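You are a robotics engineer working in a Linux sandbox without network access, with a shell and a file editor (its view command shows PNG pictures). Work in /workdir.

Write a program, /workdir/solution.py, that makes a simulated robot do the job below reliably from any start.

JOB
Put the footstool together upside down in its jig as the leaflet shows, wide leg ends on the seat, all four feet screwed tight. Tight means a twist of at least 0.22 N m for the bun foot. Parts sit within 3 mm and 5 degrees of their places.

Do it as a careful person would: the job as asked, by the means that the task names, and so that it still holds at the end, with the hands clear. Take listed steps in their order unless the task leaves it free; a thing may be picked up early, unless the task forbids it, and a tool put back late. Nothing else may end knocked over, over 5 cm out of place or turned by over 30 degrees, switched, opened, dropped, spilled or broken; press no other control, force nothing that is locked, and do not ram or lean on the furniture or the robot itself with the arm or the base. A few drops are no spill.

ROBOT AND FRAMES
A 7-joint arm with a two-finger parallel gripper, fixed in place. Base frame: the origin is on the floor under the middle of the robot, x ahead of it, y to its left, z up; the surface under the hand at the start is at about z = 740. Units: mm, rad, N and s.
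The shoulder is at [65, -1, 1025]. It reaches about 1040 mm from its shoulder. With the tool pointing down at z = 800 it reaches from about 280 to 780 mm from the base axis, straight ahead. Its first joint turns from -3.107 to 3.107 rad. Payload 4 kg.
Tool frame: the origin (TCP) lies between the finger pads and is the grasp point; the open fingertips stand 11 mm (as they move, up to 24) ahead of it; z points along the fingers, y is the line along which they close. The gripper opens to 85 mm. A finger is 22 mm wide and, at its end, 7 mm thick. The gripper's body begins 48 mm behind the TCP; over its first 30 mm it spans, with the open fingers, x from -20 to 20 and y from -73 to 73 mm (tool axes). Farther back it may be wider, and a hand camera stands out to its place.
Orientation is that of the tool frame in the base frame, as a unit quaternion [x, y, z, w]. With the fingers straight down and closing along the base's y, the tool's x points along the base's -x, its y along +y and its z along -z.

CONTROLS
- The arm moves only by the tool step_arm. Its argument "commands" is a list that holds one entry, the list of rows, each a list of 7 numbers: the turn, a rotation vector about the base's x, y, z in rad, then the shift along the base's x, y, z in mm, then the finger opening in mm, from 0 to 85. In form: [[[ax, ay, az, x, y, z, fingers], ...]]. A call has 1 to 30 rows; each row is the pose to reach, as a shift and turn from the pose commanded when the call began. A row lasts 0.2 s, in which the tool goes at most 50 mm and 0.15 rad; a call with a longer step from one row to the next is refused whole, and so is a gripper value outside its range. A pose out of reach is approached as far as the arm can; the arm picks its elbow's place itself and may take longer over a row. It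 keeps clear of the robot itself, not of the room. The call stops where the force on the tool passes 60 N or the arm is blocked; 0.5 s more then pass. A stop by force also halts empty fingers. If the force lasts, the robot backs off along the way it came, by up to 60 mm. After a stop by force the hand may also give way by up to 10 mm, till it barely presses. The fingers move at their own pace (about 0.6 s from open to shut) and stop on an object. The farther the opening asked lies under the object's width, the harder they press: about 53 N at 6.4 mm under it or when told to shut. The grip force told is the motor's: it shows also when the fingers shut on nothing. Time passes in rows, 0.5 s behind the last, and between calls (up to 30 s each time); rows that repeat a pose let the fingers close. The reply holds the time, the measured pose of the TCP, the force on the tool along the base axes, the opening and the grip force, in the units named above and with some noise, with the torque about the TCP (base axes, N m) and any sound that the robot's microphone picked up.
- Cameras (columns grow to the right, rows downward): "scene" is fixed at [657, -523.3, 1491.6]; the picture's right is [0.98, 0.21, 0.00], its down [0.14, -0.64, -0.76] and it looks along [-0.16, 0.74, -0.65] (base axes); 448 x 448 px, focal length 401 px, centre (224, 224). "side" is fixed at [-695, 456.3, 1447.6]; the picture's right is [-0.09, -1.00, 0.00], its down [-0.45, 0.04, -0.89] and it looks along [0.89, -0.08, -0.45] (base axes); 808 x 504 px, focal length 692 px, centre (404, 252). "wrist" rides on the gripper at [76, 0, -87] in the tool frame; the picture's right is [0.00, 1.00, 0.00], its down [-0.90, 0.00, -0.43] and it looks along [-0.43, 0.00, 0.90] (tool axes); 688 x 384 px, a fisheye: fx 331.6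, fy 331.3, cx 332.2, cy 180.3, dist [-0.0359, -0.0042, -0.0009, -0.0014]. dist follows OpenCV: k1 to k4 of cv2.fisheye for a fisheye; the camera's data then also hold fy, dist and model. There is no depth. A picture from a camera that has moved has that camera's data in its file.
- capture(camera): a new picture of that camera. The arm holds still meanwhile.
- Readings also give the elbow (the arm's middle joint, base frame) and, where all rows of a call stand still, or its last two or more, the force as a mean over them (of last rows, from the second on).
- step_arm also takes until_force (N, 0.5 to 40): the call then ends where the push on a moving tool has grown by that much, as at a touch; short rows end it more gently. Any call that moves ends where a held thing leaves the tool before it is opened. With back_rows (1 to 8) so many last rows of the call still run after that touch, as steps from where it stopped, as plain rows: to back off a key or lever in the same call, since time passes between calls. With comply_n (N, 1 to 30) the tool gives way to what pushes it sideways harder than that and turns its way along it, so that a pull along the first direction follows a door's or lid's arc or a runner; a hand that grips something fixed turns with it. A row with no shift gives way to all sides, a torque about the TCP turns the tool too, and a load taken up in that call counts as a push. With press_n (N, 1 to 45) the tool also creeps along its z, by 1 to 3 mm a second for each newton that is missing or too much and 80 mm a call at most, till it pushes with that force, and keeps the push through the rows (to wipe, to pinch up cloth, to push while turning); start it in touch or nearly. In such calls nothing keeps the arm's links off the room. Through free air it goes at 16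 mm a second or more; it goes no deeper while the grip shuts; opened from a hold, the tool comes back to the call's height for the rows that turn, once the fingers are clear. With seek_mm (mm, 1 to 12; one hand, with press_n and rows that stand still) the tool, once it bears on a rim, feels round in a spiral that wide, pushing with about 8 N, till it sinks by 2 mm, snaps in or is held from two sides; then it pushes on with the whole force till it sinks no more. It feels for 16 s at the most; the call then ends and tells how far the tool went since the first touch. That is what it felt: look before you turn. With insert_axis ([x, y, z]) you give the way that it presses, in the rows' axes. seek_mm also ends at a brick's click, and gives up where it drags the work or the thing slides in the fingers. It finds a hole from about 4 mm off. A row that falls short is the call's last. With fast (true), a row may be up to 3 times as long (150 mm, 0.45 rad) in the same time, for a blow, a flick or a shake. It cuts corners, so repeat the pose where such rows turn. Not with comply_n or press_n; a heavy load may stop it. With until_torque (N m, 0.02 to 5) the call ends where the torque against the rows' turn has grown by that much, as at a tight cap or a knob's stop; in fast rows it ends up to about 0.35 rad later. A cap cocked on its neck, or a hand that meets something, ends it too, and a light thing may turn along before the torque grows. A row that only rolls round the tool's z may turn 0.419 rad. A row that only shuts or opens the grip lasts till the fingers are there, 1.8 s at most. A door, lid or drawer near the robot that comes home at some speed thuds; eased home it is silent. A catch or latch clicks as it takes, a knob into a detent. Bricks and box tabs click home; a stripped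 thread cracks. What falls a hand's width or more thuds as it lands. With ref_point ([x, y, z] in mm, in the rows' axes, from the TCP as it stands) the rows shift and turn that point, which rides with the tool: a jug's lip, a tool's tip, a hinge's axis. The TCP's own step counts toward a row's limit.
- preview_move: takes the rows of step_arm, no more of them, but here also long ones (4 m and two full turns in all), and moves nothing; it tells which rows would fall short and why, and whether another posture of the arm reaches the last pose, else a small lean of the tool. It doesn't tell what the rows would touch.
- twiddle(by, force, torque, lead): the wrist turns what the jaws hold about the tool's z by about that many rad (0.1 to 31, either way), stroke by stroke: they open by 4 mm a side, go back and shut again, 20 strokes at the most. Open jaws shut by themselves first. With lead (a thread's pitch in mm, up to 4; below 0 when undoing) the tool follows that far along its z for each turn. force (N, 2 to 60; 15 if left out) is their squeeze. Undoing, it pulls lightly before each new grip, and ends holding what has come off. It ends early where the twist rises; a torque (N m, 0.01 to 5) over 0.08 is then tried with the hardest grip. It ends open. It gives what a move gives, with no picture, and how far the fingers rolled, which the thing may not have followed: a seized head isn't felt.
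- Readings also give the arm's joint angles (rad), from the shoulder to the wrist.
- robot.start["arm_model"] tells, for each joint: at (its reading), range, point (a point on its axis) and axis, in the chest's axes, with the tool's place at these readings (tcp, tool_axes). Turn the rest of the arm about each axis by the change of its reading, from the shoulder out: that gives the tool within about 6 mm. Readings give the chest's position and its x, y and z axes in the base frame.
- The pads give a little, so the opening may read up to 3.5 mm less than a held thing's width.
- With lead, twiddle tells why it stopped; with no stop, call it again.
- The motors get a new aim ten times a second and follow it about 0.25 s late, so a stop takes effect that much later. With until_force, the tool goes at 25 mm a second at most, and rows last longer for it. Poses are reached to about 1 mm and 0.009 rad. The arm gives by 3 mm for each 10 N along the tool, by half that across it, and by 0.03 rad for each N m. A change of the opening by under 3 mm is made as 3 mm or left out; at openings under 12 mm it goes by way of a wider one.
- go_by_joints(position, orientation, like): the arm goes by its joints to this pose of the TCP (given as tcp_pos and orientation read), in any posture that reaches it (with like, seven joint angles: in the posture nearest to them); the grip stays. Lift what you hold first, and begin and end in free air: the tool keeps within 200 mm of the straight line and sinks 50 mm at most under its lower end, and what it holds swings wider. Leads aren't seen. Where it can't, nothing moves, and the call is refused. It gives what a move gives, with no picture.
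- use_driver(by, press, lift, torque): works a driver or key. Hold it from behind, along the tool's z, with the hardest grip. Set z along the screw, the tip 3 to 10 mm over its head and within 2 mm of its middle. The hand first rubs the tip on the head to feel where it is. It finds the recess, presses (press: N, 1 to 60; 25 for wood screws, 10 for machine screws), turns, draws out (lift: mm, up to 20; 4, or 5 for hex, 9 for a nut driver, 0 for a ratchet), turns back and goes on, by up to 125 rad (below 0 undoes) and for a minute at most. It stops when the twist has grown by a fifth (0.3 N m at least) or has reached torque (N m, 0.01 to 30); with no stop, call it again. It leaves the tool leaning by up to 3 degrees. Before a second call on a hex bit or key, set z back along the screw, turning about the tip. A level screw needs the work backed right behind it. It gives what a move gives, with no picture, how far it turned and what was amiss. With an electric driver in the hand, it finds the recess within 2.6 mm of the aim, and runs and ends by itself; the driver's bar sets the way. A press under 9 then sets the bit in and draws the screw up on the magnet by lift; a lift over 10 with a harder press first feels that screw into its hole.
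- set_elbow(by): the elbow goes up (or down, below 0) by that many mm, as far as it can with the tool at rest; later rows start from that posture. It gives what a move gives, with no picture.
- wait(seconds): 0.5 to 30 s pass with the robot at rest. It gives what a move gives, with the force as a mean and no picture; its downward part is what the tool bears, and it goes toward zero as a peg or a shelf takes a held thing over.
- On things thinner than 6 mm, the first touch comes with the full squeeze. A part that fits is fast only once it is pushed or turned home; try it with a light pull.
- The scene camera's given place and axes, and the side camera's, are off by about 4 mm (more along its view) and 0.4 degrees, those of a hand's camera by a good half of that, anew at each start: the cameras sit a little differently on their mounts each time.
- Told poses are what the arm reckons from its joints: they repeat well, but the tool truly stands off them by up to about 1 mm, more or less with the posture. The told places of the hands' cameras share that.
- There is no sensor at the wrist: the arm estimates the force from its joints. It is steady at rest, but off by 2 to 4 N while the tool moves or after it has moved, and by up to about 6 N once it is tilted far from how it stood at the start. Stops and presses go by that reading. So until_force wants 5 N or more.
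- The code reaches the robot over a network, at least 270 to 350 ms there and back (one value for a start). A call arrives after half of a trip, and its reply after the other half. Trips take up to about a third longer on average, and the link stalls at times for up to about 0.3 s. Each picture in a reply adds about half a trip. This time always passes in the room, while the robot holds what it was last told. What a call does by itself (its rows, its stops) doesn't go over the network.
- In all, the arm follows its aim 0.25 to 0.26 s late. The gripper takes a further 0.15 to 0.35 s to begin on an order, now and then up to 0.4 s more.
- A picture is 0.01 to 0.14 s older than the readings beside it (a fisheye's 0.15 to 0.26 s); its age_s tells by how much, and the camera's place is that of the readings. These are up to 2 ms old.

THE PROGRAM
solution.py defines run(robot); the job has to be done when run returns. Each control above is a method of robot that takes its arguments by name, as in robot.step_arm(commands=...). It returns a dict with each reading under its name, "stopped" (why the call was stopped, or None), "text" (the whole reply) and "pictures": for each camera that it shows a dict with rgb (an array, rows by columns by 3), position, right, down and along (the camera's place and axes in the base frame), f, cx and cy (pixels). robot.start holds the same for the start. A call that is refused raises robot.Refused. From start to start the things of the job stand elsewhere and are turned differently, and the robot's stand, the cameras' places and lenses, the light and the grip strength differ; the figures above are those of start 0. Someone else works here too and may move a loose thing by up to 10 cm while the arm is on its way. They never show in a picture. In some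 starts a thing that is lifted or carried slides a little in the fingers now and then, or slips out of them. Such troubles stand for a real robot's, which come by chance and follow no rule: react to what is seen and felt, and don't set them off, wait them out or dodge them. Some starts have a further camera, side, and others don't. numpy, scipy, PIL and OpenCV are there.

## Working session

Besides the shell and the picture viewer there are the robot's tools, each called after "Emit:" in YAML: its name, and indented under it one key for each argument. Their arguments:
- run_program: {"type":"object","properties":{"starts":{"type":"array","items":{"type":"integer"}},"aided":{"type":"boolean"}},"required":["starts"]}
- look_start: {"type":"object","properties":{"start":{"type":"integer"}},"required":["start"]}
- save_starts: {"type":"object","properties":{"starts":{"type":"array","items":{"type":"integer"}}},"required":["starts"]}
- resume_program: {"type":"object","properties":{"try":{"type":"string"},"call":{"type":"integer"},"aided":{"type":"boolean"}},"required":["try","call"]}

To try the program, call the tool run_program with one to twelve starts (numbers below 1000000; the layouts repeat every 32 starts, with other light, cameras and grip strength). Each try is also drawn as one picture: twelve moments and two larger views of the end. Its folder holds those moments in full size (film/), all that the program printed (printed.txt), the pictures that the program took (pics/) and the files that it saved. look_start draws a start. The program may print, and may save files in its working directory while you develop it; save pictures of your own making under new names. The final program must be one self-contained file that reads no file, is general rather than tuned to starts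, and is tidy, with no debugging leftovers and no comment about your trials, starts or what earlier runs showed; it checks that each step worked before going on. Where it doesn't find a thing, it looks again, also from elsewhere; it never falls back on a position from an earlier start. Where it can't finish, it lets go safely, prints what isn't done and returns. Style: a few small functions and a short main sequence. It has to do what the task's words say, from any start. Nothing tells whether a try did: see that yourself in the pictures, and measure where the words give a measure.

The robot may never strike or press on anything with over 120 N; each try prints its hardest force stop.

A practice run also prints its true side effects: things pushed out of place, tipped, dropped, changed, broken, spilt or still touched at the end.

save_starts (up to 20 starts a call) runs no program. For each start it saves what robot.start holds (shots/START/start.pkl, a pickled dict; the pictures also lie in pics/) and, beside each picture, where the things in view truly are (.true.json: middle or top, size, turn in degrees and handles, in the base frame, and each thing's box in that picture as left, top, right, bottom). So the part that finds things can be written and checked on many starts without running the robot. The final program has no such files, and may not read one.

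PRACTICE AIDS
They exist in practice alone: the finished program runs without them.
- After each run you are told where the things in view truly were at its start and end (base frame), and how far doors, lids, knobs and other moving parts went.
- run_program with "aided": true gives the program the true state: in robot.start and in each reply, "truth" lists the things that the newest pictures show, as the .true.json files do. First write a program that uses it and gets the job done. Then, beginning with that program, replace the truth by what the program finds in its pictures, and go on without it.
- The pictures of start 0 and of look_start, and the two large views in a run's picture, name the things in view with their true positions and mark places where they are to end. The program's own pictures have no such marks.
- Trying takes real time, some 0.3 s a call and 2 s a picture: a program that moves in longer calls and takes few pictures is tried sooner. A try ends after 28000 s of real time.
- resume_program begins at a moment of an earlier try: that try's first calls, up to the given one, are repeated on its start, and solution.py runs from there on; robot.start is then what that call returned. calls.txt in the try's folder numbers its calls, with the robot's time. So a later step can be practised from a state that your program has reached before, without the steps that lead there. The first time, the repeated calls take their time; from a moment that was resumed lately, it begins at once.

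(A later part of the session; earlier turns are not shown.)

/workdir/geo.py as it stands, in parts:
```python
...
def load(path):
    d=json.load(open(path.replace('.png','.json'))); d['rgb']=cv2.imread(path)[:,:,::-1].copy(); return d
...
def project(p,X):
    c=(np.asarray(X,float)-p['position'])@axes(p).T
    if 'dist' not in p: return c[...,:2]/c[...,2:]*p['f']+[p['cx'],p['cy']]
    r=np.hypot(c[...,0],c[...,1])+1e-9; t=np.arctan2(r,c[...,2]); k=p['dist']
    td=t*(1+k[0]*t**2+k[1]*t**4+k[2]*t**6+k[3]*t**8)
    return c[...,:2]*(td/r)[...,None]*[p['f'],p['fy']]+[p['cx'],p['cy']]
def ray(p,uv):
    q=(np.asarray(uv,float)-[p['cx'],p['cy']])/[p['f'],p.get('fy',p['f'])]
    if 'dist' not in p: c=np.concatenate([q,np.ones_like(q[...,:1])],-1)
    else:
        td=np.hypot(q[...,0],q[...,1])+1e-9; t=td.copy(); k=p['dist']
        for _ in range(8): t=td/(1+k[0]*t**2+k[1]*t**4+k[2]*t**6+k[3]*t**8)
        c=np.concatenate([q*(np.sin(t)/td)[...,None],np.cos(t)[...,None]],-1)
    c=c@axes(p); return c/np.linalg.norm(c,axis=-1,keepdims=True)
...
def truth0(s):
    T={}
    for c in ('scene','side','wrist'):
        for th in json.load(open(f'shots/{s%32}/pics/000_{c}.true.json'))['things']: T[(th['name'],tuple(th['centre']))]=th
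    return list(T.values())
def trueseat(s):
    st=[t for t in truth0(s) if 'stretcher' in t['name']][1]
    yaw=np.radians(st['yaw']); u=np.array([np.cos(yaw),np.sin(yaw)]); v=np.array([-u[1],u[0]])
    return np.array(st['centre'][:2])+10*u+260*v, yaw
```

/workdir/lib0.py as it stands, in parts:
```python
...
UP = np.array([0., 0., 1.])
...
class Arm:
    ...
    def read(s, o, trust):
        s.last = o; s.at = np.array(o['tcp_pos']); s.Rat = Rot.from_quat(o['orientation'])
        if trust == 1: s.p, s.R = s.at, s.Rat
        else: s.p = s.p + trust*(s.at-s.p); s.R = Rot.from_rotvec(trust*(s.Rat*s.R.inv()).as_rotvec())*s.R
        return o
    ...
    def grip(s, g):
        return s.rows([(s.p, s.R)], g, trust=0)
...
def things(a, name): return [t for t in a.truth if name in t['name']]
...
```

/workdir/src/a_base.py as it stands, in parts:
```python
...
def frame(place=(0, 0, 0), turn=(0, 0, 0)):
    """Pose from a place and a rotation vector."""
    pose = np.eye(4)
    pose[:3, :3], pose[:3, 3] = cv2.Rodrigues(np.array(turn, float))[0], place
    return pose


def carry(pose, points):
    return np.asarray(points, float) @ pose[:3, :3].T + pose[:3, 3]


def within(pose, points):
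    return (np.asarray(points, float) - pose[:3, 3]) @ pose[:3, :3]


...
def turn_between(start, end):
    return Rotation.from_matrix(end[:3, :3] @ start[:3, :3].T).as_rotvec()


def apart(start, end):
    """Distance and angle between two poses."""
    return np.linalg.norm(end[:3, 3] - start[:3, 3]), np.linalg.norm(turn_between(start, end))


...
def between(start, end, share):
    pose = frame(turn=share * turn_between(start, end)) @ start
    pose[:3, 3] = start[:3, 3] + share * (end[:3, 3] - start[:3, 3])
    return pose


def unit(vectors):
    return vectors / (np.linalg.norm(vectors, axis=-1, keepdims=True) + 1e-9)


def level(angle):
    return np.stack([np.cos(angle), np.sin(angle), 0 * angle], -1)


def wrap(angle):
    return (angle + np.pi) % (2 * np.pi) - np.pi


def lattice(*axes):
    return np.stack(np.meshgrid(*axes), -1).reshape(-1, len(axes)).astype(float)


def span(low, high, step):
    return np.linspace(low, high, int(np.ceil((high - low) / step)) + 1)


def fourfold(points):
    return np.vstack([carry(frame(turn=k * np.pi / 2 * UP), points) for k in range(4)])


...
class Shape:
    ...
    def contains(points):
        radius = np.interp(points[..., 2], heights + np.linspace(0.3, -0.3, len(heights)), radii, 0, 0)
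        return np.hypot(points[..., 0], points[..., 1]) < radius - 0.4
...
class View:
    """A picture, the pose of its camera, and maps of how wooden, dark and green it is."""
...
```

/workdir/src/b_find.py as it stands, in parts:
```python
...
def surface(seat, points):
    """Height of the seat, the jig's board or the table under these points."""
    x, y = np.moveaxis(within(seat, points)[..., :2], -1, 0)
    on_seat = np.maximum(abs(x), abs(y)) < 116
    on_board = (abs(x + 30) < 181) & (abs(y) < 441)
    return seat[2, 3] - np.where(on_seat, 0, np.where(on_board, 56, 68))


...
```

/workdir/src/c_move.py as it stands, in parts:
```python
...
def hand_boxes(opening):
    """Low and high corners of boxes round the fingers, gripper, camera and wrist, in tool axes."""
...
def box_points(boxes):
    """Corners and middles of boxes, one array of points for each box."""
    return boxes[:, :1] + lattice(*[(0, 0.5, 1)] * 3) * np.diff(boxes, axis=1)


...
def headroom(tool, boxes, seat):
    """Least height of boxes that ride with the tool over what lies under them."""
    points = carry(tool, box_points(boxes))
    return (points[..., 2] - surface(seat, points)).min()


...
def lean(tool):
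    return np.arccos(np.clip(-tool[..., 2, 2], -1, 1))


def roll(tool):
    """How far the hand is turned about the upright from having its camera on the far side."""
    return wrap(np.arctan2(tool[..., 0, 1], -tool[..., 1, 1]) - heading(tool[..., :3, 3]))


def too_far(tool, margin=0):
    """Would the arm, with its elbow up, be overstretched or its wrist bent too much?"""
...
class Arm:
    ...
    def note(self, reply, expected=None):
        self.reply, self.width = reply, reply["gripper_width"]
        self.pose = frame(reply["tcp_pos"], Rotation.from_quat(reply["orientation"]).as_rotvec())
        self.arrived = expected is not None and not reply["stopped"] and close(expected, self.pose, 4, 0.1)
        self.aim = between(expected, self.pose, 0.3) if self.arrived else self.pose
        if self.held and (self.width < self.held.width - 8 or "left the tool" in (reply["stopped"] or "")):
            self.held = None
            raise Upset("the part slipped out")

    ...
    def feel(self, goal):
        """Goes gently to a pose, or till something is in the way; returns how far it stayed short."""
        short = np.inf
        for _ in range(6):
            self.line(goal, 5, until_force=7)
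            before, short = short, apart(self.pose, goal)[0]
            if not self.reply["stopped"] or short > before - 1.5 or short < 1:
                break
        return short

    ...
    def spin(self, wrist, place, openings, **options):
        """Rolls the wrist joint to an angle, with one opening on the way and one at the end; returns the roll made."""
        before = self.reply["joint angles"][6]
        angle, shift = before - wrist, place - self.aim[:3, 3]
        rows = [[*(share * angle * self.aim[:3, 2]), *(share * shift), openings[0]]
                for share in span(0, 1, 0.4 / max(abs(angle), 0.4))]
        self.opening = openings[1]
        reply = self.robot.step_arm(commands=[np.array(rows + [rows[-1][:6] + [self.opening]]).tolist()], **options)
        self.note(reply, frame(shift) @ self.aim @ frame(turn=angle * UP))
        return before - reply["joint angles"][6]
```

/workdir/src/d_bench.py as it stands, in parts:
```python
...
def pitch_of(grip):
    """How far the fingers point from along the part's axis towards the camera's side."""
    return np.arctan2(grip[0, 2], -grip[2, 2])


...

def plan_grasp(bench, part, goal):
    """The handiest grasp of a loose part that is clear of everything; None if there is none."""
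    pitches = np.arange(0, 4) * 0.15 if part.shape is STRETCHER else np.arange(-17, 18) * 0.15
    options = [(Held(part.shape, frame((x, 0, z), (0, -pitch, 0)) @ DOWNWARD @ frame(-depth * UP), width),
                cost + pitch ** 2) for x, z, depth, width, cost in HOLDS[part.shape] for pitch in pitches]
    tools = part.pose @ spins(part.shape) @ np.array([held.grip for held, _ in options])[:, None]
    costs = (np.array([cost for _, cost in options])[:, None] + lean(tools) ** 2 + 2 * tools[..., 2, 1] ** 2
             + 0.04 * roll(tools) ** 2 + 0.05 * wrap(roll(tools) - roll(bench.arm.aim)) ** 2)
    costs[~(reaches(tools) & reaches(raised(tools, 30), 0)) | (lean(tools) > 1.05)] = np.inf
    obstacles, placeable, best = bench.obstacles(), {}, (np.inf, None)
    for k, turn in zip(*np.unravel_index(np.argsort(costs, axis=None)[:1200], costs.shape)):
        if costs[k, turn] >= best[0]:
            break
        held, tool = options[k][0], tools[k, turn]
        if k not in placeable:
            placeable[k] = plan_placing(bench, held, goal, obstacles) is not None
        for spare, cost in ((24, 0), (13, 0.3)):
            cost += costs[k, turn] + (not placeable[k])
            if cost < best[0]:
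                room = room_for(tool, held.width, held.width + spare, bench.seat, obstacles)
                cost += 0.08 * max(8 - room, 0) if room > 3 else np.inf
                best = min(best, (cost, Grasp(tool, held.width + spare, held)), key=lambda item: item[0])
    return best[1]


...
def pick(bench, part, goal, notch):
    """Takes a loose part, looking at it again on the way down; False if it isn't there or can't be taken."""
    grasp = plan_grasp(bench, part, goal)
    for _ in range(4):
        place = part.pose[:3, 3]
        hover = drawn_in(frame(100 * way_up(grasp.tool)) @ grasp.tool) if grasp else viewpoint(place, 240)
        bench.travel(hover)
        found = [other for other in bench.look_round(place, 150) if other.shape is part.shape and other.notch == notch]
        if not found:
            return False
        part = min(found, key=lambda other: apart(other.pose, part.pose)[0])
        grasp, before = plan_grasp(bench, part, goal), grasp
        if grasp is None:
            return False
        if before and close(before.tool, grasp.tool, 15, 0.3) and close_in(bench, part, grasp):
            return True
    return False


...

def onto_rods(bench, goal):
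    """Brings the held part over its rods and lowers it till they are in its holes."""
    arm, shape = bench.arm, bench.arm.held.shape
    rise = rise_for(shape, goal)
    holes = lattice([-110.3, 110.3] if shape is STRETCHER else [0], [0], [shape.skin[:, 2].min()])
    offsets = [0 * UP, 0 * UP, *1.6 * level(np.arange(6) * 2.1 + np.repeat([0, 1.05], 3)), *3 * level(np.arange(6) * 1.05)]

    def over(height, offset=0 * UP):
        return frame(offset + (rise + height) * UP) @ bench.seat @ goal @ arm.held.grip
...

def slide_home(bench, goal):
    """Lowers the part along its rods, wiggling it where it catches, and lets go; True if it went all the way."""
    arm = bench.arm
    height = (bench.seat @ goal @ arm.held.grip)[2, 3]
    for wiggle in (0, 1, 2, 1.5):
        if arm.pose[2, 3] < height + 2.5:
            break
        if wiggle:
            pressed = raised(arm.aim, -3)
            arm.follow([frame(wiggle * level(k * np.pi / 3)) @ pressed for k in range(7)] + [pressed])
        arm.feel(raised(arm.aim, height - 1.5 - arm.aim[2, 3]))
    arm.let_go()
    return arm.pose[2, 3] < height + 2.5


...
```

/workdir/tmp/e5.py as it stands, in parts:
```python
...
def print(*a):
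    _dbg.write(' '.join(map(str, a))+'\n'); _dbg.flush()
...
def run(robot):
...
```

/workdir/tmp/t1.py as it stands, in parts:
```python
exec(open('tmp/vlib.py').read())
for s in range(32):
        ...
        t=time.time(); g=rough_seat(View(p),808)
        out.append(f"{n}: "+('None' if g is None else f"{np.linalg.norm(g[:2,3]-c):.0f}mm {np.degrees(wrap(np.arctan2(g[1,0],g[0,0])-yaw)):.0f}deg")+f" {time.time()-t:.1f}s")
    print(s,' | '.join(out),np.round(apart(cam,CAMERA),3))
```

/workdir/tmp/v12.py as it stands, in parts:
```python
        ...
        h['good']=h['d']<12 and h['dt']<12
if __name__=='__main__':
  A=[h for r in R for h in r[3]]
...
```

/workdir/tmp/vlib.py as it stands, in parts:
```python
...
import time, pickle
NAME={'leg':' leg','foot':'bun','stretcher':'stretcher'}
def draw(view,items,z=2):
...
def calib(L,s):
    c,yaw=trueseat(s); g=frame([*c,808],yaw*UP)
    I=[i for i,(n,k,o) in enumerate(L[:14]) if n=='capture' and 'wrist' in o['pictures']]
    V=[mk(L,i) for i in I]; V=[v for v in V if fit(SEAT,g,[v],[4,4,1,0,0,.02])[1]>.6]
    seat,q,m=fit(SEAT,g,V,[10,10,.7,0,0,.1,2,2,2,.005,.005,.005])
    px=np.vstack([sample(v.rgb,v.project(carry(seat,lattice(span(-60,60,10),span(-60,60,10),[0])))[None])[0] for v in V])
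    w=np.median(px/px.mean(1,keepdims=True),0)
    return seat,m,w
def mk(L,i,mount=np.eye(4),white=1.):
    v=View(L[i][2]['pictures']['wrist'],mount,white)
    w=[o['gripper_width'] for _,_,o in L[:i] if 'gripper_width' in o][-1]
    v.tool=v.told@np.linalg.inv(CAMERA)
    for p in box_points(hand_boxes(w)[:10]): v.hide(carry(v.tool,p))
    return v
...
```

```bash
cd /workdir && cat > tmp/fake.py <<'E'
"""Kinematic stand-in with a crude renderer, to exercise the program's logic."""
exec(open('tmp/vlib.py').read())
import geo, traceback
class Refused(Exception): pass
WOODC=np.array([110,77,63]); 
class Thing:
    def __init__(s,shape,pose,notch=False): s.shape,s.pose,s.notch,s.rod,s.turn=shape,pose,notch,False,0
def pieces(shape):
    if shape is STRETCHER: return [lattice([a,b],[-12.7,12.7],[-8,8]) for a,b in zip(span(-125.5,125.5,20),span(-125.5,125.5,20)[1:])]
    z=np.unique(shape.skin[:,2].round(3)); r=[np.hypot(*shape.skin[abs(shape.skin[:,2]-h)<.01,:2].T).max() for h in z]
    R=[level(np.arange(32)*np.pi/16)*a+h*UP for a,h in zip(r,z)]
    return [np.vstack(p) for p in zip(R,R[1:])]
PIECES={s:pieces(s) for s in (LEG,FOOT,STRETCHER)}
class Fake:
    Refused=Refused
    def __init__(s,n,slip=0.0,seed=0):
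        s.rng=np.random.default_rng(seed+n); s.slip=slip; s.t=0; s.n=0; s.warn=[]
        st=pickle.load(open(f'shots/{n}/start.pkl','rb')); s.start=st; s.lens={k:v for k,v in st['pictures']['wrist'].items() if k!='rgb'}
        s.pose=frame(st['tcp_pos'],Rotation.from_quat(st['orientation']).as_rotvec()); s.w=85.; s.held=None; s.j7=st['joint angles'][6]
        c,yaw=trueseat(n); s.seat=frame([*c,808],yaw*UP); s.things=[]
        for t in truth0(n):
            sh=LEG if ' leg' in t['name'] else FOOT if 'bun' in t['name'] else STRETCHER if 'stretcher' in t['name'] else None
            if sh is None: continue
            p=np.array(t['centre']); P=frame(p,np.radians(t['yaw'])*UP)
            if sh is LEG and t['tilt']: P=frame(p,(np.radians(t['yaw'])+np.pi*(level(np.radians(t['yaw']))@p<0))*UP)@frame(turn=(0,1.63,0))
            if sh is FOOT and t['tilt']:
                x,y,_=within(s.seat,p); d=np.argmax([x-150,-210-x,y-440,-440-y]); P=frame(p,(yaw+[0,np.pi,np.pi/2,-np.pi/2][d])*UP)@frame(turn=(0,np.radians(t['tilt']),0))
            s.things.append(Thing(sh,P,sh is STRETCHER and t['tilt']==0))
        u,v=np.meshgrid(np.arange(688.),np.arange(384.)); s.rays=geo.ray({**s.lens,'right':[1,0,0],'down':[0,1,0],'along':[0,0,1]},np.dstack([u,v]))
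        s.mount=frame(s.rng.normal(0,1,3),s.rng.normal(0,.002,3))
        s.rods=carry(s.seat,fourfold(lattice([78],[78],[140])))
    def reply(s,stopped=None):
        s.t+=0.85; s.n+=1
        return {'tcp_pos':(s.pose[:3,3]+s.rng.normal(0,.1,3)).tolist(),'orientation':Rotation.from_matrix(s.pose[:3,:3]).as_quat().tolist(),'gripper_width':s.w,'stopped':stopped,'joint angles':[0]*6+[s.j7],'time_s':s.t,'text':''}
    def capture(s,camera):
        s.t+=.6; s.n+=1
        if camera!='wrist': return {'pictures':{camera:s.start['pictures'][camera]}}
        told=s.pose@CAMERA; eye=told@s.mount
        pic={**s.lens,'position':told[:3,3].tolist(),'right':told[:3,0].tolist(),'down':told[:3,1].tolist(),'along':told[:3,2].tolist()}
        E=np.linalg.inv(s.seat)@eye; d=s.rays@E[:3,:3].T; im=np.zeros((384,688,3),'u1'); im[:]=(90,100,135)
        def at(z): return E[:2,3]+d[...,:2]*((z-E[2,3])/np.minimum(d[...,2:],-1e-3))
        p=at(-56); im[(abs(p[...,0]+30)<180)&(abs(p[...,1])<440)]=(150,123,91)
        V=View.__new__(View); V.lens=pic; V.eye=eye
        def fill(pts,col):
            if (within(eye,pts)[:,2]<1).any(): return
            cv2.fillConvexPoly(im,cv2.convexHull((V.project(pts)*16).round().astype('i4')),tuple(map(int,col)),cv2.LINE_8,4)
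        def seat():
            for z in (-56,-40,-25,-12,0):
                o=np.linalg.norm(np.maximum(abs(at(z))-86,0),axis=-1); im[o<30]=(70,95,70)
            im[o<20]=(60,60,60)
        C=level(np.arange(24)*np.pi/12); done=False
        for t in sorted(s.things,key=lambda t:(t.pose[2,3]>815 and (t is s.held or abs(within(s.seat,t.pose[:3,3])[:2]).max()<120),t.pose[2,3]-.05*np.linalg.norm(t.pose[:3,3]-eye[:3,3]))):
            if not done and t.pose[2,3]>815 and (t is s.held or abs(within(s.seat,t.pose[:3,3])[:2]).max()<120): seat(); done=True
            e=within(t.pose,eye[:3,3]); col=WOODC*{LEG:.8,FOOT:1.1,STRETCHER:1.4}[t.shape]
            for pc in PIECES[t.shape]: fill(carry(t.pose,pc),col)
            if t.shape is STRETCHER:
                if t.notch: fill(carry(t.pose,lattice([-13,13],[-11,11],[8])),col*.55)
                for x in (-110.3,110.3): fill(carry(t.pose,C*4.5+[x,0,8]),(15,15,15))
            else:
                h=t.shape.skin[:,2].max()
                if e[2]>h: fill(carry(t.pose,C*(4.4 if t.shape is LEG else 11)+(h+(t.shape is FOOT))*UP),(15,15,15) if t.shape is LEG else (105,102,96))
                if e[2]<-h: fill(carry(t.pose,C*4.4-h*UP),(15,15,15))
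        if not done: seat()
        for b in box_points(hand_boxes(s.w)[:10]): fill(carry(s.pose,b),(25,25,25))
        pic['rgb']=np.clip(cv2.GaussianBlur(im,(0,0),.6)+s.rng.normal(0,1.5,im.shape),0,255).astype('u1'); s.last=pic
        return {'pictures':{'wrist':pic}}
    def rest_z(s,t,P):
        """lowest height that the part's middle may have here"""
        low=carry(P,t.shape.skin[:,:3]); holes=carry(P,lattice([-110.3,110.3] if t.shape is STRETCHER else [0],[0],[t.shape.skin[:,2].min()]))
        off=np.linalg.norm(holes[:,None,:2]-s.rods[:,:2],axis=2).min(1)
        if off.max()<14 and P[2,2]>.9 and low[:,2].min()>800:
            t.rod=off.max()<1.3 or t.rod and holes[:,2].min()<947
            return {LEG:863,STRETCHER:926,FOOT:953-min(t.turn*1.25/6.283,5)}[t.shape] if t.rod else 948+P[2,3]-holes[:,2].min()
        t.rod=False
        return P[2,3]-(low[:,2]-surface(s.seat,low)).min()
    def watch(s):
        pts=[(n,p) for n,p in [('jig',carry(s.seat,JIG[JIG[:,2]<=0]))]+[(t.shape.name,carry(t.pose,t.shape.bulk)) for t in s.things if t is not s.held]]
        B=hand_boxes(s.w)
        for n,p in pts:
            if gap(s.pose,B,p)<.01 and not (n=='foot' and s.w<43): s.note('hand touches '+n)
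        if headroom(s.pose,B,s.seat)<0: s.note('hand under surface')
        if s.held and not s.held.rod:
            for n,p in pts+[('rod',carry(s.seat,JIG[(JIG[:,2]>0)&(JIG[:,2]<138)]))]:
                if s.held.shape.contains(within(s.held.pose,p)).any(): s.note('held touches '+n)
    def note(s,w):
        if not s.warn or s.warn[-1][1]!=w: s.warn.append((s.n,w))
    def fingers(s,w):
        if s.held:
            if w>s.w+1: t,s.held=s.held,None; s.settle(t); s.w=w
            return
        for t in s.things:
            p=within(s.pose,carry(t.pose,t.shape.skin[:,:3])); p=p[(abs(p[:,0])<11)&(abs(p[:,1])<s.w/2+1)&(p[:,2]>-14)&(p[:,2]<22)]
            if len(p) and np.ptp(p[:,1])>w:
                if not t.rod: t.pose=frame(-s.pose[:3,1]*(p[:,1].max()+p[:,1].min())/2)@t.pose
                s.held,s.w,s.grip=t,np.ptp(p[:,1]),np.linalg.inv(s.pose)@t.pose; return
        s.w=w
    def settle(s,t):
        P=t.pose.copy()
        if t.shape is STRETCHER: P=frame(P[:3,3],np.arctan2(P[1,0],P[0,0])*UP)
        elif P[2,2]>(.96 if t.shape is LEG else .7): P=frame(P[:3,3])
        elif t.shape is LEG: P=frame(P[:3,3],np.arctan2(P[1,2],P[0,2])*UP)@frame(turn=(0,1.63,0))
        P[2,3]=s.rest_z(t,P)
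        if t.rod and t.shape is not STRETCHER: P[:2,3]=s.rods[np.linalg.norm(s.rods[:,:2]-P[:2,3],axis=1).argmin(),:2]
        t.pose=P
    def step_arm(s,commands,**kw):
        rows=np.array(commands[0]); P0=s.pose.copy(); prev=P0
        if not 1<=len(rows)<=30: raise Refused('rows')
        G=[]
        for r in rows:
            P=frame(turn=r[:3])@P0; P[:3,3]=P0[:3,3]+r[3:6]; d,a=apart(prev,P); tb=turn_between(prev,P)
            if d>50 or a>(.419 if d<1 and abs(unit(tb)@prev[:3,2])>.999 else .15) or not 0<=r[6]<=85: raise Refused(f'step {d} {a} {r[6]}')
            G.append((P,r[6])); prev=P
        for P,w in G:
            d,a=apart(s.pose,P); s.t+=max(.2,d/25 if 'until_force' in kw else 0); A=s.pose
            if too_far(P,-5): s.note('out of reach'); return s.reply()
            if d<.01 and a<.001: s.fingers(w); s.watch(); continue
            if not s.held: s.w=w
            n=int(d/(.5 if 'until_force' in kw else 15))+1
            for k in range(1,n+1):
                Q=between(A,P,k/n); dr=wrap(roll(Q)-roll(s.pose))
                if s.held and s.held.rod and s.held.shape is FOOT and a>.2:
                    s.held.turn-=dr; s.held.pose[2,3]=953-min(s.held.turn*1.25/6.283,5)
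                    if s.held.turn>25.2: s.held.turn=25.2; return s.reply('torque grew')
                elif s.held:
                    H=Q@s.grip
                    if H[2,3]<s.rest_z(s.held,H)-(1 if 'until_force' in kw else 6) and Q[2,3]<s.pose[2,3]-.01:
                        if 'until_force' not in kw: s.note('RAM')
                        return s.reply('force')
                    s.held.pose=H
                    if 'until_force' not in kw and not s.held.rod and s.rng.random()<s.slip:
                        t,s.held=s.held,None; s.w=0; s.note('(slip)')
                        if t.shape is LEG: t.pose=frame(t.pose[:3,3],s.rng.uniform(0,6.3)*UP)@frame(turn=(0,1.6,0))
                        s.settle(t); return s.reply('the held thing left the tool')
                s.pose=Q; s.j7+=dr
                if abs(s.j7)>3.05: s.note('j7 limit')
                if k==n or k%8==0 or 'until_force' not in kw: s.watch()
        return s.reply()
    def go_by_joints(s,position,orientation,like):
        s.pose=frame(position,Rotation.from_quat(orientation).as_rotvec()); s.j7=float(roll(s.pose)); s.t+=7
        if s.held: s.held.pose=s.pose@s.grip
        return s.reply()
    def twiddle(s,by,force,torque,lead):
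        s.fingers(0); t=s.held; s.held=None; s.w=61; s.t+=13
        if t: t.turn=min(t.turn+by,25.3); t.pose[2,3]=953-min(t.turn*1.25/6.283,5)
        return s.reply('the twist at the wrist rose to the torque asked for' if t and t.turn>25.2 else None)
def trace(name):
    f=globals()[name]
    def g(*a,**k):
        t=time.time(); r=f(*a,**k)
        if VERB: print(f'   [{R.n}] {name}',[x.name if isinstance(x,Shape) else (x.shape.name,x.pose[:3,3].round(),round(x.pose[2,2],2)) if isinstance(x,Part) else '' for x in a[1:2]],'->',r if isinstance(r,(bool,np.bool_)) or r is None else (f'lean {lean(r.tool):.2f} roll {roll(r.tool):.2f} pitch {pitch_of(r.held.grip):.2f} z {r.held.grip[2,3]:.0f} open {r.opening:.0f}' if isinstance(r,Grasp) else '.'),f'{time.time()-t:.1f}s',flush=True)
        CNT[name,bool(r is not None and r is not False and r is not np.False_)]+=1
        return r
    globals()[name]=g
import collections
for n in ('pick','plan_grasp','close_in','park','onto_rods','slide_home','seen_at','screw','recover'): trace(n)
if __name__=='__main__':
    VERB='v' in sys.argv; slip=.01 if 'slip' in sys.argv else 0
    for n in [int(a) for a in sys.argv[1:] if a.isdigit()]:
        R=Fake(n,slip); CNT=collections.Counter(); t0=time.time(); print('== layout',n,end=' ' if not VERB else '\n')
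        try: run(R)
        except Exception: traceback.print_exc()
        print('   sim',round(R.t),'calls',R.n,'real',round(time.time()-t0),'warn',R.warn,'fails',{k[0]:v for k,v in CNT.items() if not k[1]},'parks',CNT['park',True],'z',[round(t.pose[2,3]) for t in R.things],flush=True)
E
timeout 550 python3 tmp/fake.py 1 v 2>&1 | tail -100
```

```text
== layout 1
   [15] plan_grasp [('leg', array([323., 128., 806.]), np.float64(1.0))] -> lean 0.00 roll 0.00 pitch 0.00 z 49 open 54 0.0s
   [17] plan_grasp [('leg', array([322., 128., 806.]), np.float64(1.0))] -> lean 0.00 roll 0.00 pitch 0.00 z 49 open 54 0.0s
   [23] close_in [('leg', array([322., 128., 806.]), np.float64(1.0))] -> True 0.4s
   [23] pick [('leg', array([323., 128., 806.]), np.float64(1.0))] -> True 1.2s
   [28] onto_rods [''] -> True 0.5s
   [31] slide_home [''] -> True 0.1s
   [33] seen_at ['leg'] -> True 0.2s
   [33] plan_grasp [('leg', array([316., 239., 806.]), np.float64(1.0))] -> lean 0.00 roll 0.00 pitch 0.00 z 49 open 54 0.0s
   [35] plan_grasp [('leg', array([316., 241., 806.]), np.float64(1.0))] -> lean 0.00 roll 0.00 pitch 0.00 z 49 open 54 0.0s
   [41] close_in [('leg', array([316., 241., 806.]), np.float64(1.0))] -> True 0.4s
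   [41] pick [('leg', array([316., 239., 806.]), np.float64(1.0))] -> True 1.1s
   [46] onto_rods [''] -> True 0.5s
   [49] slide_home [''] -> True 0.1s
   [51] seen_at ['leg'] -> True 0.1s
   [51] plan_grasp [('leg', array([578., 152., 806.]), np.float64(1.0))] -> lean 0.00 roll 0.00 pitch 0.00 z 49 open 54 0.0s
   [53] plan_grasp [('leg', array([580., 151., 806.]), np.float64(1.0))] -> lean 0.00 roll 0.00 pitch 0.00 z 49 open 54 0.0s
   [59] close_in [('leg', array([580., 151., 806.]), np.float64(1.0))] -> True 0.4s
   [59] pick [('leg', array([578., 152., 806.]), np.float64(1.0))] -> True 1.5s
   [64] onto_rods [''] -> True 0.4s
   [67] slide_home [''] -> True 0.1s
   [69] seen_at ['leg'] -> True 0.1s
   [69] plan_grasp [('leg', array([562., 222., 806.]), np.float64(1.0))] -> lean 0.00 roll 0.00 pitch 0.00 z 49 open 54 0.0s
   [71] plan_grasp [('leg', array([562., 223., 806.]), np.float64(1.0))] -> lean 0.00 roll 0.00 pitch 0.00 z 49 open 54 0.0s
   [77] close_in [('leg', array([562., 223., 806.]), np.float64(1.0))] -> True 0.6s
   [77] pick [('leg', array([562., 222., 806.]), np.float64(1.0))] -> True 1.6s
   [82] onto_rods [''] -> True 0.7s
   [85] slide_home [''] -> True 0.2s
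   [87] seen_at ['leg'] -> True 0.2s
   [89] plan_grasp [('stretcher', array([ 450., -326.,  759.]), np.float64(1.0))] -> lean 0.00 roll 0.64 pitch 0.00 z 18 open 50 0.0s
   [91] plan_grasp [('stretcher', array([ 451., -325.,  759.]), np.float64(1.0))] -> lean 0.00 roll 0.64 pitch 0.00 z 18 open 50 0.0s
   [97] close_in [('stretcher', array([ 451., -325.,  759.]), np.float64(1.0))] -> True 0.4s
   [97] pick [('stretcher', array([ 450., -326.,  759.]), np.float64(1.0))] -> True 2.8s
   [102] onto_rods [''] -> True 0.4s
   [105] slide_home [''] -> True 0.0s
   [109] seen_at ['stretcher'] -> True 0.3s
   [109] plan_grasp [('stretcher', array([ 451., -390.,  759.]), np.float64(1.0))] -> lean 0.00 roll 0.73 pitch 0.00 z 18 open 50 0.0s
   [111] plan_grasp [('stretcher', array([ 451., -390.,  759.]), np.float64(1.0))] -> lean 0.00 roll 0.73 pitch 0.00 z 18 open 50 0.0s
   [117] close_in [('stretcher', array([ 451., -390.,  759.]), np.float64(1.0))] -> True 0.4s
   [117] pick [('stretcher', array([ 451., -390.,  759.]), np.float64(1.0))] -> True 2.0s
   [122] onto_rods [''] -> True 0.4s
   [125] slide_home [''] -> True 0.0s
   [129] seen_at ['stretcher'] -> False 0.4s
   [129] plan_grasp [('foot', array([ 324., -467.,  773.]), np.float64(1.0))] -> lean 0.00 roll 0.79 pitch 0.00 z 12 open 66 0.0s
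   [131] plan_grasp [('foot', array([ 322., -468.,  765.]), np.float64(1.0))] -> lean 0.00 roll 0.52 pitch 0.00 z 12 open 66 0.0s
   [137] close_in [('foot', array([ 322., -468.,  765.]), np.float64(1.0))] -> True 0.5s
   [137] pick [('foot', array([ 324., -467.,  773.]), np.float64(1.0))] -> True 1.7s
   [143] onto_rods [''] -> True 0.6s
   [144] slide_home [''] -> True 0.0s
   [146] seen_at ['foot'] -> True 0.2s
   [161] seen_at ['foot'] -> True 0.2s
   [161] screw [''] -> True 0.5s
   [161] plan_grasp [('foot', array([ 409., -450.,  765.]), np.float64(1.0))] -> lean 0.00 roll 0.00 pitch 0.00 z 12 open 66 0.0s
   [163] plan_grasp [('foot', array([ 410., -450.,  765.]), np.float64(1.0))] -> lean 0.00 roll 0.00 pitch 0.00 z 12 open 66 0.0s
   [169] close_in [('foot', array([ 410., -450.,  765.]), np.float64(1.0))] -> True 0.4s
   [169] pick [('foot', array([ 409., -450.,  765.]), np.float64(1.0))] -> True 1.2s
   [175] onto_rods [''] -> True 0.4s
   [176] slide_home [''] -> True 0.0s
   [178] seen_at ['foot'] -> True 0.1s
   [193] seen_at ['foot'] -> True 0.1s
   [193] screw [''] -> True 0.3s
   [193] plan_grasp [('foot', array([ 499., -498.,  765.]), np.float64(1.0))] -> lean 0.00 roll 0.00 pitch 0.00 z 12 open 66 0.0s
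   [195] plan_grasp [('foot', array([ 501., -499.,  765.]), np.float64(1.0))] -> lean 0.00 roll 0.00 pitch 0.00 z 12 open 66 0.0s
   [201] close_in [('foot', array([ 501., -499.,  765.]), np.float64(1.0))] -> True 0.4s
   [201] pick [('foot', array([ 499., -498.,  765.]), np.float64(1.0))] -> True 1.1s
   [207] onto_rods [''] -> True 0.5s
   [208] slide_home [''] -> True 0.0s
   [210] seen_at ['foot'] -> True 0.1s
   [225] seen_at ['foot'] -> True 0.1s
   [225] screw [''] -> True 0.3s
   [225] plan_grasp [('foot', array([ 379., -548.,  765.]), np.float64(1.0))] -> lean 0.00 roll 0.00 pitch 0.00 z 12 open 66 0.0s
   [227] plan_grasp [('foot', array([ 377., -549.,  765.]), np.float64(1.0))] -> lean 0.00 roll 0.00 pitch 0.00 z 12 open 66 0.0s
   [233] close_in [('foot', array([ 377., -549.,  765.]), np.float64(1.0))] -> True 0.4s
   [233] pick [('foot', array([ 379., -548.,  765.]), np.float64(1.0))] -> True 0.9s
   [239] onto_rods [''] -> True 0.5s
   [240] slide_home [''] -> True 0.0s
   [242] seen_at ['foot'] -> True 0.1s
   [257] seen_at ['foot'] -> True 0.1s
   [257] screw [''] -> True 0.3s
   [261] recover [] -> None 0.0s
The footstool is assembled and its feet are tight.
   sim 538 calls 261 real 31 warn [] fails {'seen_at': 1, 'recover': 1} parks 0 z [863, 863, 863, 863, 926, 926, 948, 948, 948, 948]
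```

```bash
cd /workdir && export OMP_NUM_THREADS=1 OPENBLAS_NUM_THREADS=1 && (timeout 570 python3 tmp/fake.py 0 2 4 6 7 10 12 13 14 16 18 > tmp/f1.txt 2>&1 &) ; cd /workdir; OMP_NUM_THREADS=1 OPENBLAS_NUM_THREADS=1 timeout 570 python3 tmp/fake.py 23 24 25 27 29 30 3 5 8 9 11 > tmp/f2.txt 2>&1; sleep 5; cat tmp/f1.txt tmp/f2.txt | cut -c1-400
```

```text
== layout 0 The footstool is assembled and its feet are tight.
   sim 595 calls 303 real 31 warn [] fails {'onto_rods': 1, 'recover': 1} parks 2 z [863, 863, 863, 863, 926, 926, 948, 948, 948, 948]
== layout 2 The footstool is assembled and its feet are tight.
   sim 645 calls 347 real 42 warn [] fails {'seen_at': 1, 'pick': 1, 'plan_grasp': 2, 'recover': 1} parks 5 z [863, 863, 863, 863, 926, 926, 948, 948, 948, 948]
== layout 4 The footstool is assembled and its feet are tight.
   sim 538 calls 259 real 27 warn [(57, 'held touches jig')] fails {'recover': 1} parks 0 z [863, 863, 863, 863, 926, 926, 948, 948, 948, 948]
== layout 6 The footstool is assembled and its feet are tight.
   sim 571 calls 281 real 31 warn [(79, 'hand under surface')] fails {'seen_at': 1, 'recover': 1} parks 1 z [863, 863, 863, 863, 926, 926, 948, 948, 948, 948]
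== layout 7 The footstool is assembled and its feet are tight.
   sim 557 calls 275 real 30 warn [] fails {'recover': 1} parks 1 z [863, 863, 863, 863, 926, 926, 948, 948, 948, 948]
== layout 10 The footstool is assembled and its feet are tight.
   sim 538 calls 261 real 28 warn [] fails {'recover': 1} parks 0 z [863, 863, 863, 863, 926, 926, 948, 948, 948, 948]
== layout 12 The footstool is assembled and its feet are tight.
   sim 560 calls 275 real 27 warn [] fails {'plan_grasp': 1, 'recover': 1} parks 1 z [863, 863, 863, 863, 926, 926, 948, 948, 948, 948]
== layout 13 The footstool is assembled and its feet are tight.
   sim 566 calls 279 real 35 warn [] fails {'recover': 1} parks 1 z [863, 863, 863, 863, 926, 926, 948, 948, 948, 948]
== layout 14 The footstool is assembled and its feet are tight.
   sim 557 calls 275 real 30 warn [] fails {'seen_at': 1, 'recover': 1} parks 1 z [863, 863, 863, 863, 926, 926, 948, 948, 948, 948]
== layout 16 The footstool is assembled and its feet are tight.
   sim 553 calls 275 real 33 warn [] fails {'seen_at': 1, 'recover': 1} parks 0 z [863, 863, 863, 863, 926, 926, 948, 948, 948, 948]
== layout 23 The footstool is assembled and its feet are tight.
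   sim 568 calls 279 real 32 warn [] fails {'seen_at': 1, 'recover': 1} parks 1 z [863, 863, 863, 863, 926, 926, 948, 948, 948, 948]
== layout 24 The footstool is assembled and its feet are tight.
   sim 543 calls 265 real 30 warn [] fails {'recover': 1} parks 0 z [863, 863, 863, 863, 926, 926, 948, 948, 948, 948]
== layout 25 The footstool is assembled and its feet are tight.
   sim 542 calls 266 real 29 warn [] fails {'recover': 1} parks 0 z [863, 863, 863, 863, 926, 926, 948, 948, 948, 948]
== layout 27 The footstool is assembled and its feet are tight.
   sim 540 calls 261 real 27 warn [] fails {'recover': 1} parks 0 z [863, 863, 863, 863, 926, 926, 948, 948, 948, 948]
== layout 29 The footstool is assembled and its feet are tight.
   sim 547 calls 265 real 27 warn [] fails {'recover': 1} parks 0 z [863, 863, 863, 863, 926, 926, 948, 948, 948, 948]
== layout 30 The footstool is assembled and its feet are tight.
   sim 589 calls 292 real 32 warn [] fails {'seen_at': 1, 'recover': 1} parks 2 z [863, 863, 863, 863, 926, 926, 948, 948, 948, 948]
== layout 3 The footstool is assembled and its feet are tight.
   sim 535 calls 261 real 28 warn [] fails {'seen_at': 1, 'recover': 1} parks 0 z [863, 863, 863, 863, 926, 926, 948, 948, 948, 948]
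== layout 5 The footstool is assembled and its feet are tight.
   sim 538 calls 263 real 30 warn [] fails {'recover': 1} parks 0 z [863, 863, 863, 863, 926, 926, 948, 948, 948, 948]
== layout 8 The footstool is assembled and its feet are tight.
   sim 539 calls 263 real 29 warn [] fails {'recover': 1} parks 0 z [863, 863, 863, 863, 926, 926, 948, 948, 948, 948]
== layout 9 The footstool is assembled and its feet are tight.
   sim 545 calls 269 real 29 warn [] fails {'recover': 1} parks 0 z [863, 863, 863, 863, 926, 926, 948, 948, 948, 948]
== layout 11 The footstool is assembled and its feet are tight.
   sim 539 calls 263 real 27 warn [] fails {'recover': 1} parks 0 z [863, 863, 863, 863, 926, 926, 948, 948, 948, 948]
```

```bash
cd /workdir && export OMP_NUM_THREADS=1 OPENBLAS_NUM_THREADS=1 && (python3 tmp/fake.py 2 v > tmp/f1.txt 2>&1 &) ; python3 tmp/fake.py 6 0 v > tmp/f2.txt 2>&1; sleep 2; grep -v -E "close_in.*True|slide_home.*True|seen_at.*True" tmp/f1.txt | sed 's/np.float64//g; s/array//g' | cut -c1-170; grep -E -B7 -A6 "park|onto_rods.*False" tmp/f2.txt | sed 's/np.float64//g; s/array//g'| cut -c1-170
```

```text
== layout 2
   [15] plan_grasp [('leg', ([296., 529., 807.]), (1.0))] -> lean 0.30 roll 0.00 pitch 0.30 z 49 open 54 0.0s
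   [17] plan_grasp [('leg', ([295., 528., 807.]), (1.0))] -> lean 0.30 roll 0.00 pitch -0.30 z 49 open 54 0.0s
   [19] plan_grasp [('leg', ([296., 528., 807.]), (1.0))] -> lean 0.30 roll 0.00 pitch -0.30 z 49 open 54 0.0s
   [25] pick [('leg', ([296., 529., 807.]), (1.0))] -> True 6.1s
   [30] onto_rods [''] -> True 1.2s
   [35] plan_grasp [('leg', ([263., 585., 807.]), (1.0))] -> lean 0.00 roll 1.31 pitch 0.00 z 49 open 54 0.0s
   [37] plan_grasp [('leg', ([261., 586., 807.]), (1.0))] -> lean 0.00 roll 0.79 pitch 0.00 z 49 open 54 0.0s
   [39] plan_grasp [('leg', ([262., 586., 807.]), (1.0))] -> lean 0.00 roll 0.52 pitch 0.00 z 49 open 54 0.0s
   [45] pick [('leg', ([263., 585., 807.]), (1.0))] -> True 2.7s
   [50] onto_rods [''] -> True 0.5s
   [55] plan_grasp [('leg', ([378., 606., 807.]), (1.0))] -> lean 0.30 roll 0.00 pitch 0.30 z 49 open 54 0.0s
   [57] plan_grasp [('leg', ([380., 606., 807.]), (1.0))] -> lean 0.30 roll 0.00 pitch 0.30 z 49 open 54 0.0s
   [63] pick [('leg', ([378., 606., 807.]), (1.0))] -> True 1.6s
   [68] onto_rods [''] -> True 0.6s
   [73] plan_grasp [('leg', ([439., 689., 807.]), (1.0))] -> lean 0.30 roll 0.00 pitch 0.30 z 49 open 54 0.0s
   [75] plan_grasp [('leg', ([440., 691., 807.]), (1.0))] -> lean 0.30 roll 0.00 pitch 0.30 z 49 open 54 0.0s
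   [81] pick [('leg', ([439., 689., 807.]), (1.0))] -> True 1.5s
   [86] onto_rods [''] -> True 0.7s
   [93] plan_grasp [('stretcher', ([689., 230., 760.]), (1.0))] -> lean 0.00 roll 0.41 pitch 0.00 z 18 open 50 0.0s
   [95] plan_grasp [('stretcher', ([690., 230., 760.]), (1.0))] -> lean 0.00 roll 0.41 pitch 0.00 z 18 open 50 0.0s
   [101] pick [('stretcher', ([689., 230., 760.]), (1.0))] -> True 2.5s
   [106] onto_rods [''] -> True 0.5s
   [113] plan_grasp [('stretcher', ([735., 185., 760.]), (1.0))] -> lean 0.15 roll 0.49 pitch 0.15 z 20 open 50 0.0s
   [115] plan_grasp [('stretcher', ([735., 185., 760.]), (1.0))] -> lean 0.15 roll 0.49 pitch 0.15 z 20 open 50 0.0s
   [121] pick [('stretcher', ([735., 185., 760.]), (1.0))] -> True 1.8s
   [126] onto_rods [''] -> True 0.5s
   [133] seen_at ['stretcher'] -> False 0.3s
   [133] plan_grasp [('foot', ([736.,   9., 774.]), (1.0))] -> lean 0.15 roll 0.78 pitch -0.15 z 12 open 66 0.0s
   [135] plan_grasp [('foot', ([736.,   6., 766.]), (1.0))] -> lean 0.15 roll 0.52 pitch -0.15 z 12 open 66 0.0s
   [141] pick [('foot', ([736.,   9., 774.]), (1.0))] -> True 1.5s
   [145] park [] -> True 0.2s
   [145] plan_grasp [('foot', ([583., 138., 766.]), (1.0))] -> lean 0.15 roll -0.52 pitch -0.15 z 12 open 66 0.0s
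   [147] plan_grasp [('foot', ([584., 138., 766.]), (1.0))] -> lean 0.15 roll -0.52 pitch -0.15 z 12 open 66 0.0s
   [153] pick [('foot', ([583., 138., 766.]), (1.0))] -> True 1.2s
   [157] park [] -> True 0.0s
   [157] plan_grasp [('foot', ([583., 138., 766.]), (1.0))] -> lean 0.15 roll -0.52 pitch -0.15 z 12 open 66 0.0s
   [159] plan_grasp [('foot', ([584., 138., 766.]), (1.0))] -> lean 0.15 roll -0.26 pitch 0.15 z 12 open 66 0.0s
   [161] plan_grasp [('foot', ([584., 138., 766.]), (1.0))] -> lean 0.15 roll -0.52 pitch -0.15 z 12 open 66 0.0s
   [163] plan_grasp [('foot', ([584., 138., 766.]), (1.0))] -> lean 0.15 roll -0.52 pitch -0.15 z 12 open 66 0.0s
   [169] pick [('foot', ([583., 138., 766.]), (1.0))] -> True 2.3s
   [173] park [] -> True 0.1s
   [173] plan_grasp [('foot', ([583., 138., 766.]), (1.0))] -> lean 0.15 roll -0.52 pitch -0.15 z 12 open 66 0.0s
   [175] plan_grasp [('foot', ([584., 138., 766.]), (1.0))] -> lean 0.15 roll -0.26 pitch 0.15 z 12 open 66 0.0s
   [177] plan_grasp [('foot', ([584., 138., 766.]), (1.0))] -> lean 0.15 roll -0.52 pitch -0.15 z 12 open 66 0.0s
   [179] plan_grasp [('foot', ([584., 138., 766.]), (1.0))] -> lean 0.15 roll -0.52 pitch -0.15 z 12 open 66 0.0s
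   [185] pick [('foot', ([583., 138., 766.]), (1.0))] -> True 2.2s
   [189] park [] -> True 0.1s
   [189] plan_grasp [('foot', ([583., 138., 766.]), (1.0))] -> lean 0.15 roll -0.52 pitch -0.15 z 12 open 66 0.0s
   [191] plan_grasp [('foot', ([584., 138., 766.]), (1.0))] -> lean 0.15 roll -0.26 pitch 0.15 z 12 open 66 0.0s
   [193] plan_grasp [('foot', ([584., 138., 766.]), (1.0))] -> lean 0.15 roll -0.52 pitch -0.15 z 12 open 66 0.0s
   [195] plan_grasp [('foot', ([584., 138., 766.]), (1.0))] -> lean 0.15 roll -0.26 pitch 0.15 z 12 open 66 0.0s
   [197] plan_grasp [('foot', ([584., 138., 766.]), (1.0))] -> lean 0.15 roll -0.52 pitch -0.15 z 12 open 66 0.0s
   [197] pick [('foot', ([583., 138., 766.]), (1.0))] -> False 2.4s
   [197] plan_grasp [('foot', ([606.,  69., 766.]), (1.0))] -> lean 0.15 roll -0.26 pitch -0.15 z 12 open 66 0.0s
   [199] plan_grasp [('foot', ([606.,  68., 766.]), (1.0))] -> lean 0.15 roll -0.26 pitch -0.15 z 12 open 66 0.0s
   [205] pick [('foot', ([606.,  69., 766.]), (1.0))] -> True 1.0s
   [209] park [] -> True 0.1s
   [209] plan_grasp [('foot', ([640.,  82., 766.]), (1.0))] -> lean 0.15 roll 0.00 pitch -0.15 z 12 open 66 0.0s
   [211] plan_grasp [('foot', ([641.,  82., 766.]), (1.0))] -> lean 0.15 roll 0.00 pitch 0.15 z 12 open 66 0.0s
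   [213] plan_grasp [('foot', ([640.,  82., 766.]), (1.0))] -> lean 0.15 roll 0.00 pitch 0.15 z 12 open 66 0.0s
   [219] pick [('foot', ([640.,  82., 766.]), (1.0))] -> True 1.8s
   [225] onto_rods [''] -> True 0.4s
   [243] screw [''] -> True 0.3s
   [243] plan_grasp [('foot', ([892., 121., 772.]), (1.0))] -> lean 0.45 roll 0.00 pitch 0.45 z 11 open 66 0.0s
   [245] plan_grasp [('foot', ([895., 120., 766.]), (1.0))] -> lean 0.45 roll 0.00 pitch 0.45 z 15 open 66 0.0s
   [251] pick [('foot', ([892., 121., 772.]), (1.0))] -> True 0.8s
   [257] onto_rods [''] -> True 0.5s
   [275] screw [''] -> True 0.3s
   [275] plan_grasp [('foot', ([585., 137., 765.]), (-0.99))] -> None 0.1s
   [277] plan_grasp [('foot', ([583., 138., 766.]), (1.0))] -> lean 0.15 roll 0.00 pitch 0.15 z 12 open 66 0.0s
   [279] plan_grasp [('foot', ([584., 139., 766.]), (1.0))] -> lean 0.15 roll 0.00 pitch 0.15 z 12 open 66 0.0s
   [285] pick [('foot', ([585., 137., 765.]), (-0.99))] -> True 1.4s
   [291] onto_rods [''] -> True 0.5s
   [309] screw [''] -> True 0.3s
   [309] plan_grasp [('foot', ([756., 126., 766.]), (-0.96))] -> None 0.1s
   [311] plan_grasp [('foot', ([757., 127., 766.]), (1.0))] -> lean 0.00 roll 0.00 pitch 0.00 z 12 open 66 0.0s
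   [313] plan_grasp [('foot', ([758., 127., 766.]), (1.0))] -> lean 0.00 roll 0.00 pitch 0.00 z 12 open 66 0.0s
   [319] pick [('foot', ([756., 126., 766.]), (-0.96))] -> True 1.4s
   [325] onto_rods [''] -> True 0.5s
   [343] screw [''] -> True 0.3s
   [347] recover [] -> None 0.0s
The footstool is assembled and its feet are tight.
   sim 645 calls 347 real 52 warn [] fails {'seen_at': 1, 'pick': 1, 'plan_grasp': 2, 'recover': 1} parks 5 z [863, 863, 863, 863, 926, 926, 948, 948, 948, 948]
   [64] onto_rods [''] -> True 0.4s
   [67] slide_home [''] -> True 0.1s
   [69] seen_at ['leg'] -> True 0.2s
   [75] plan_grasp [('leg', ([438., 604., 760.]), (-0.06))] -> lean 0.50 roll 1.31 pitch 1.20 z 51 open 54 0.0s
   [77] plan_grasp [('leg', ([438., 605., 759.]), (-0.05))] -> lean 0.62 roll 1.30 pitch 1.05 z 53 open 54 0.0s
   [83] close_in [('leg', ([438., 605., 759.]), (-0.05))] -> True 0.4s
   [83] pick [('leg', ([438., 604., 760.]), (-0.06))] -> True 1.3s
   [87] park [] -> True 0.2s
   [87] plan_grasp [('leg', ([332., 459., 804.]), (1.0))] -> lean 0.00 roll 0.00 pitch 0.00 z 49 open 54 0.0s
   [89] plan_grasp [('leg', ([332., 459., 804.]), (1.0))] -> lean 0.00 roll 0.00 pitch 0.00 z 49 open 54 0.0s
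   [95] close_in [('leg', ([332., 459., 804.]), (1.0))] -> True 0.5s
   [95] pick [('leg', ([332., 459., 804.]), (1.0))] -> True 1.0s
   [100] onto_rods [''] -> True 0.5s
   [103] slide_home [''] -> True 0.1s
--
   [259] onto_rods [''] -> True 0.6s
   [260] slide_home [''] -> True 0.0s
   [262] seen_at ['foot'] -> True 0.1s
   [277] seen_at ['foot'] -> True 0.1s
   [277] screw [''] -> True 0.3s
   [281] recover [] -> None 0.0s
The footstool is assembled and its feet are tight.
   sim 571 calls 281 real 40 warn [(79, 'hand under surface')] fails {'seen_at': 1, 'recover': 1} parks 1 z [863, 863, 863, 863, 926, 926, 948, 948, 948, 948]
== layout 0
   [15] plan_grasp [('leg', ([155., 519., 807.]), (1.0))] -> lean 0.15 roll 0.00 pitch 0.15 z 49 open 54 0.0s
   [17] plan_grasp [('leg', ([153., 519., 807.]), (1.0))] -> lean 0.15 roll 0.00 pitch 0.15 z 49 open 54 0.0s
   [23] close_in [('leg', ([153., 519., 807.]), (1.0))] -> True 0.4s
   [23] pick [('leg', ([155., 519., 807.]), (1.0))] -> True 1.4s
   [28] onto_rods [''] -> True 0.5s
--
   [190] seen_at ['foot'] -> True 0.1s
   [205] seen_at ['foot'] -> True 0.1s
   [205] screw [''] -> True 0.3s
   [205] plan_grasp [('foot', ([585., -36., 760.]), (0.76))] -> lean 0.41 roll 0.89 pitch -0.30 z 12 open 66 0.0s
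   [207] plan_grasp [('foot', ([586., -36., 764.]), (0.76))] -> lean 0.41 roll 0.86 pitch -0.30 z 12 open 66 0.0s
   [213] close_in [('foot', ([586., -36., 764.]), (0.76))] -> True 0.4s
   [213] pick [('foot', ([585., -36., 760.]), (0.76))] -> True 0.7s
   [215] onto_rods [''] -> False 0.4s
   [219] park [] -> True 0.2s
   [219] plan_grasp [('foot', ([311., 396., 766.]), (1.0))] -> lean 0.00 roll 0.26 pitch 0.00 z 12 open 66 0.0s
   [221] plan_grasp [('foot', ([311., 397., 766.]), (1.0))] -> lean 0.00 roll 0.26 pitch 0.00 z 12 open 66 0.0s
   [227] close_in [('foot', ([311., 397., 766.]), (1.0))] -> True 0.3s
   [227] pick [('foot', ([311., 396., 766.]), (1.0))] -> True 0.7s
   [233] onto_rods [''] -> True 0.4s
   [234] slide_home [''] -> True 0.0s
--
   [251] seen_at ['foot'] -> True 0.1s
   [251] screw [''] -> True 0.3s
   [253] plan_grasp [('foot', ([892., 195., 766.]), (0.76))] -> lean 0.52 roll 0.11 pitch 1.05 z 6 open 66 0.0s
   [255] plan_grasp [('foot', ([893., 198., 764.]), (0.74))] -> lean 0.51 roll 0.36 pitch 1.20 z 5 open 66 0.0s
   [257] plan_grasp [('foot', ([893., 198., 764.]), (0.74))] -> lean 0.51 roll 0.36 pitch 1.20 z 5 open 66 0.0s
   [263] close_in [('foot', ([893., 198., 764.]), (0.74))] -> True 0.3s
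   [263] pick [('foot', ([892., 195., 766.]), (0.76))] -> True 1.2s
   [267] park [] -> True 0.1s
   [267] plan_grasp [('foot', ([605., 103., 766.]), (1.0))] -> lean 0.00 roll 0.26 pitch 0.00 z 12 open 66 0.0s
   [269] plan_grasp [('foot', ([606., 104., 766.]), (1.0))] -> lean 0.00 roll 0.26 pitch 0.00 z 12 open 66 0.0s
   [275] close_in [('foot', ([606., 104., 766.]), (1.0))] -> True 0.3s
   [275] pick [('foot', ([605., 103., 766.]), (1.0))] -> True 0.7s
   [281] onto_rods [''] -> True 0.4s
   [282] slide_home [''] -> True 0.0s
   [284] seen_at ['foot'] -> True 0.1s
   [299] seen_at ['foot'] -> True 0.1s
   [299] screw [''] -> True 0.3s
   [303] recover [] -> None 0.0s
The footstool is assembled and its feet are tight.
   sim 595 calls 303 real 29 warn [] fails {'onto_rods': 1, 'recover': 1} parks 2 z [863, 863, 863, 863, 926, 926, 948, 948, 948, 948]
```

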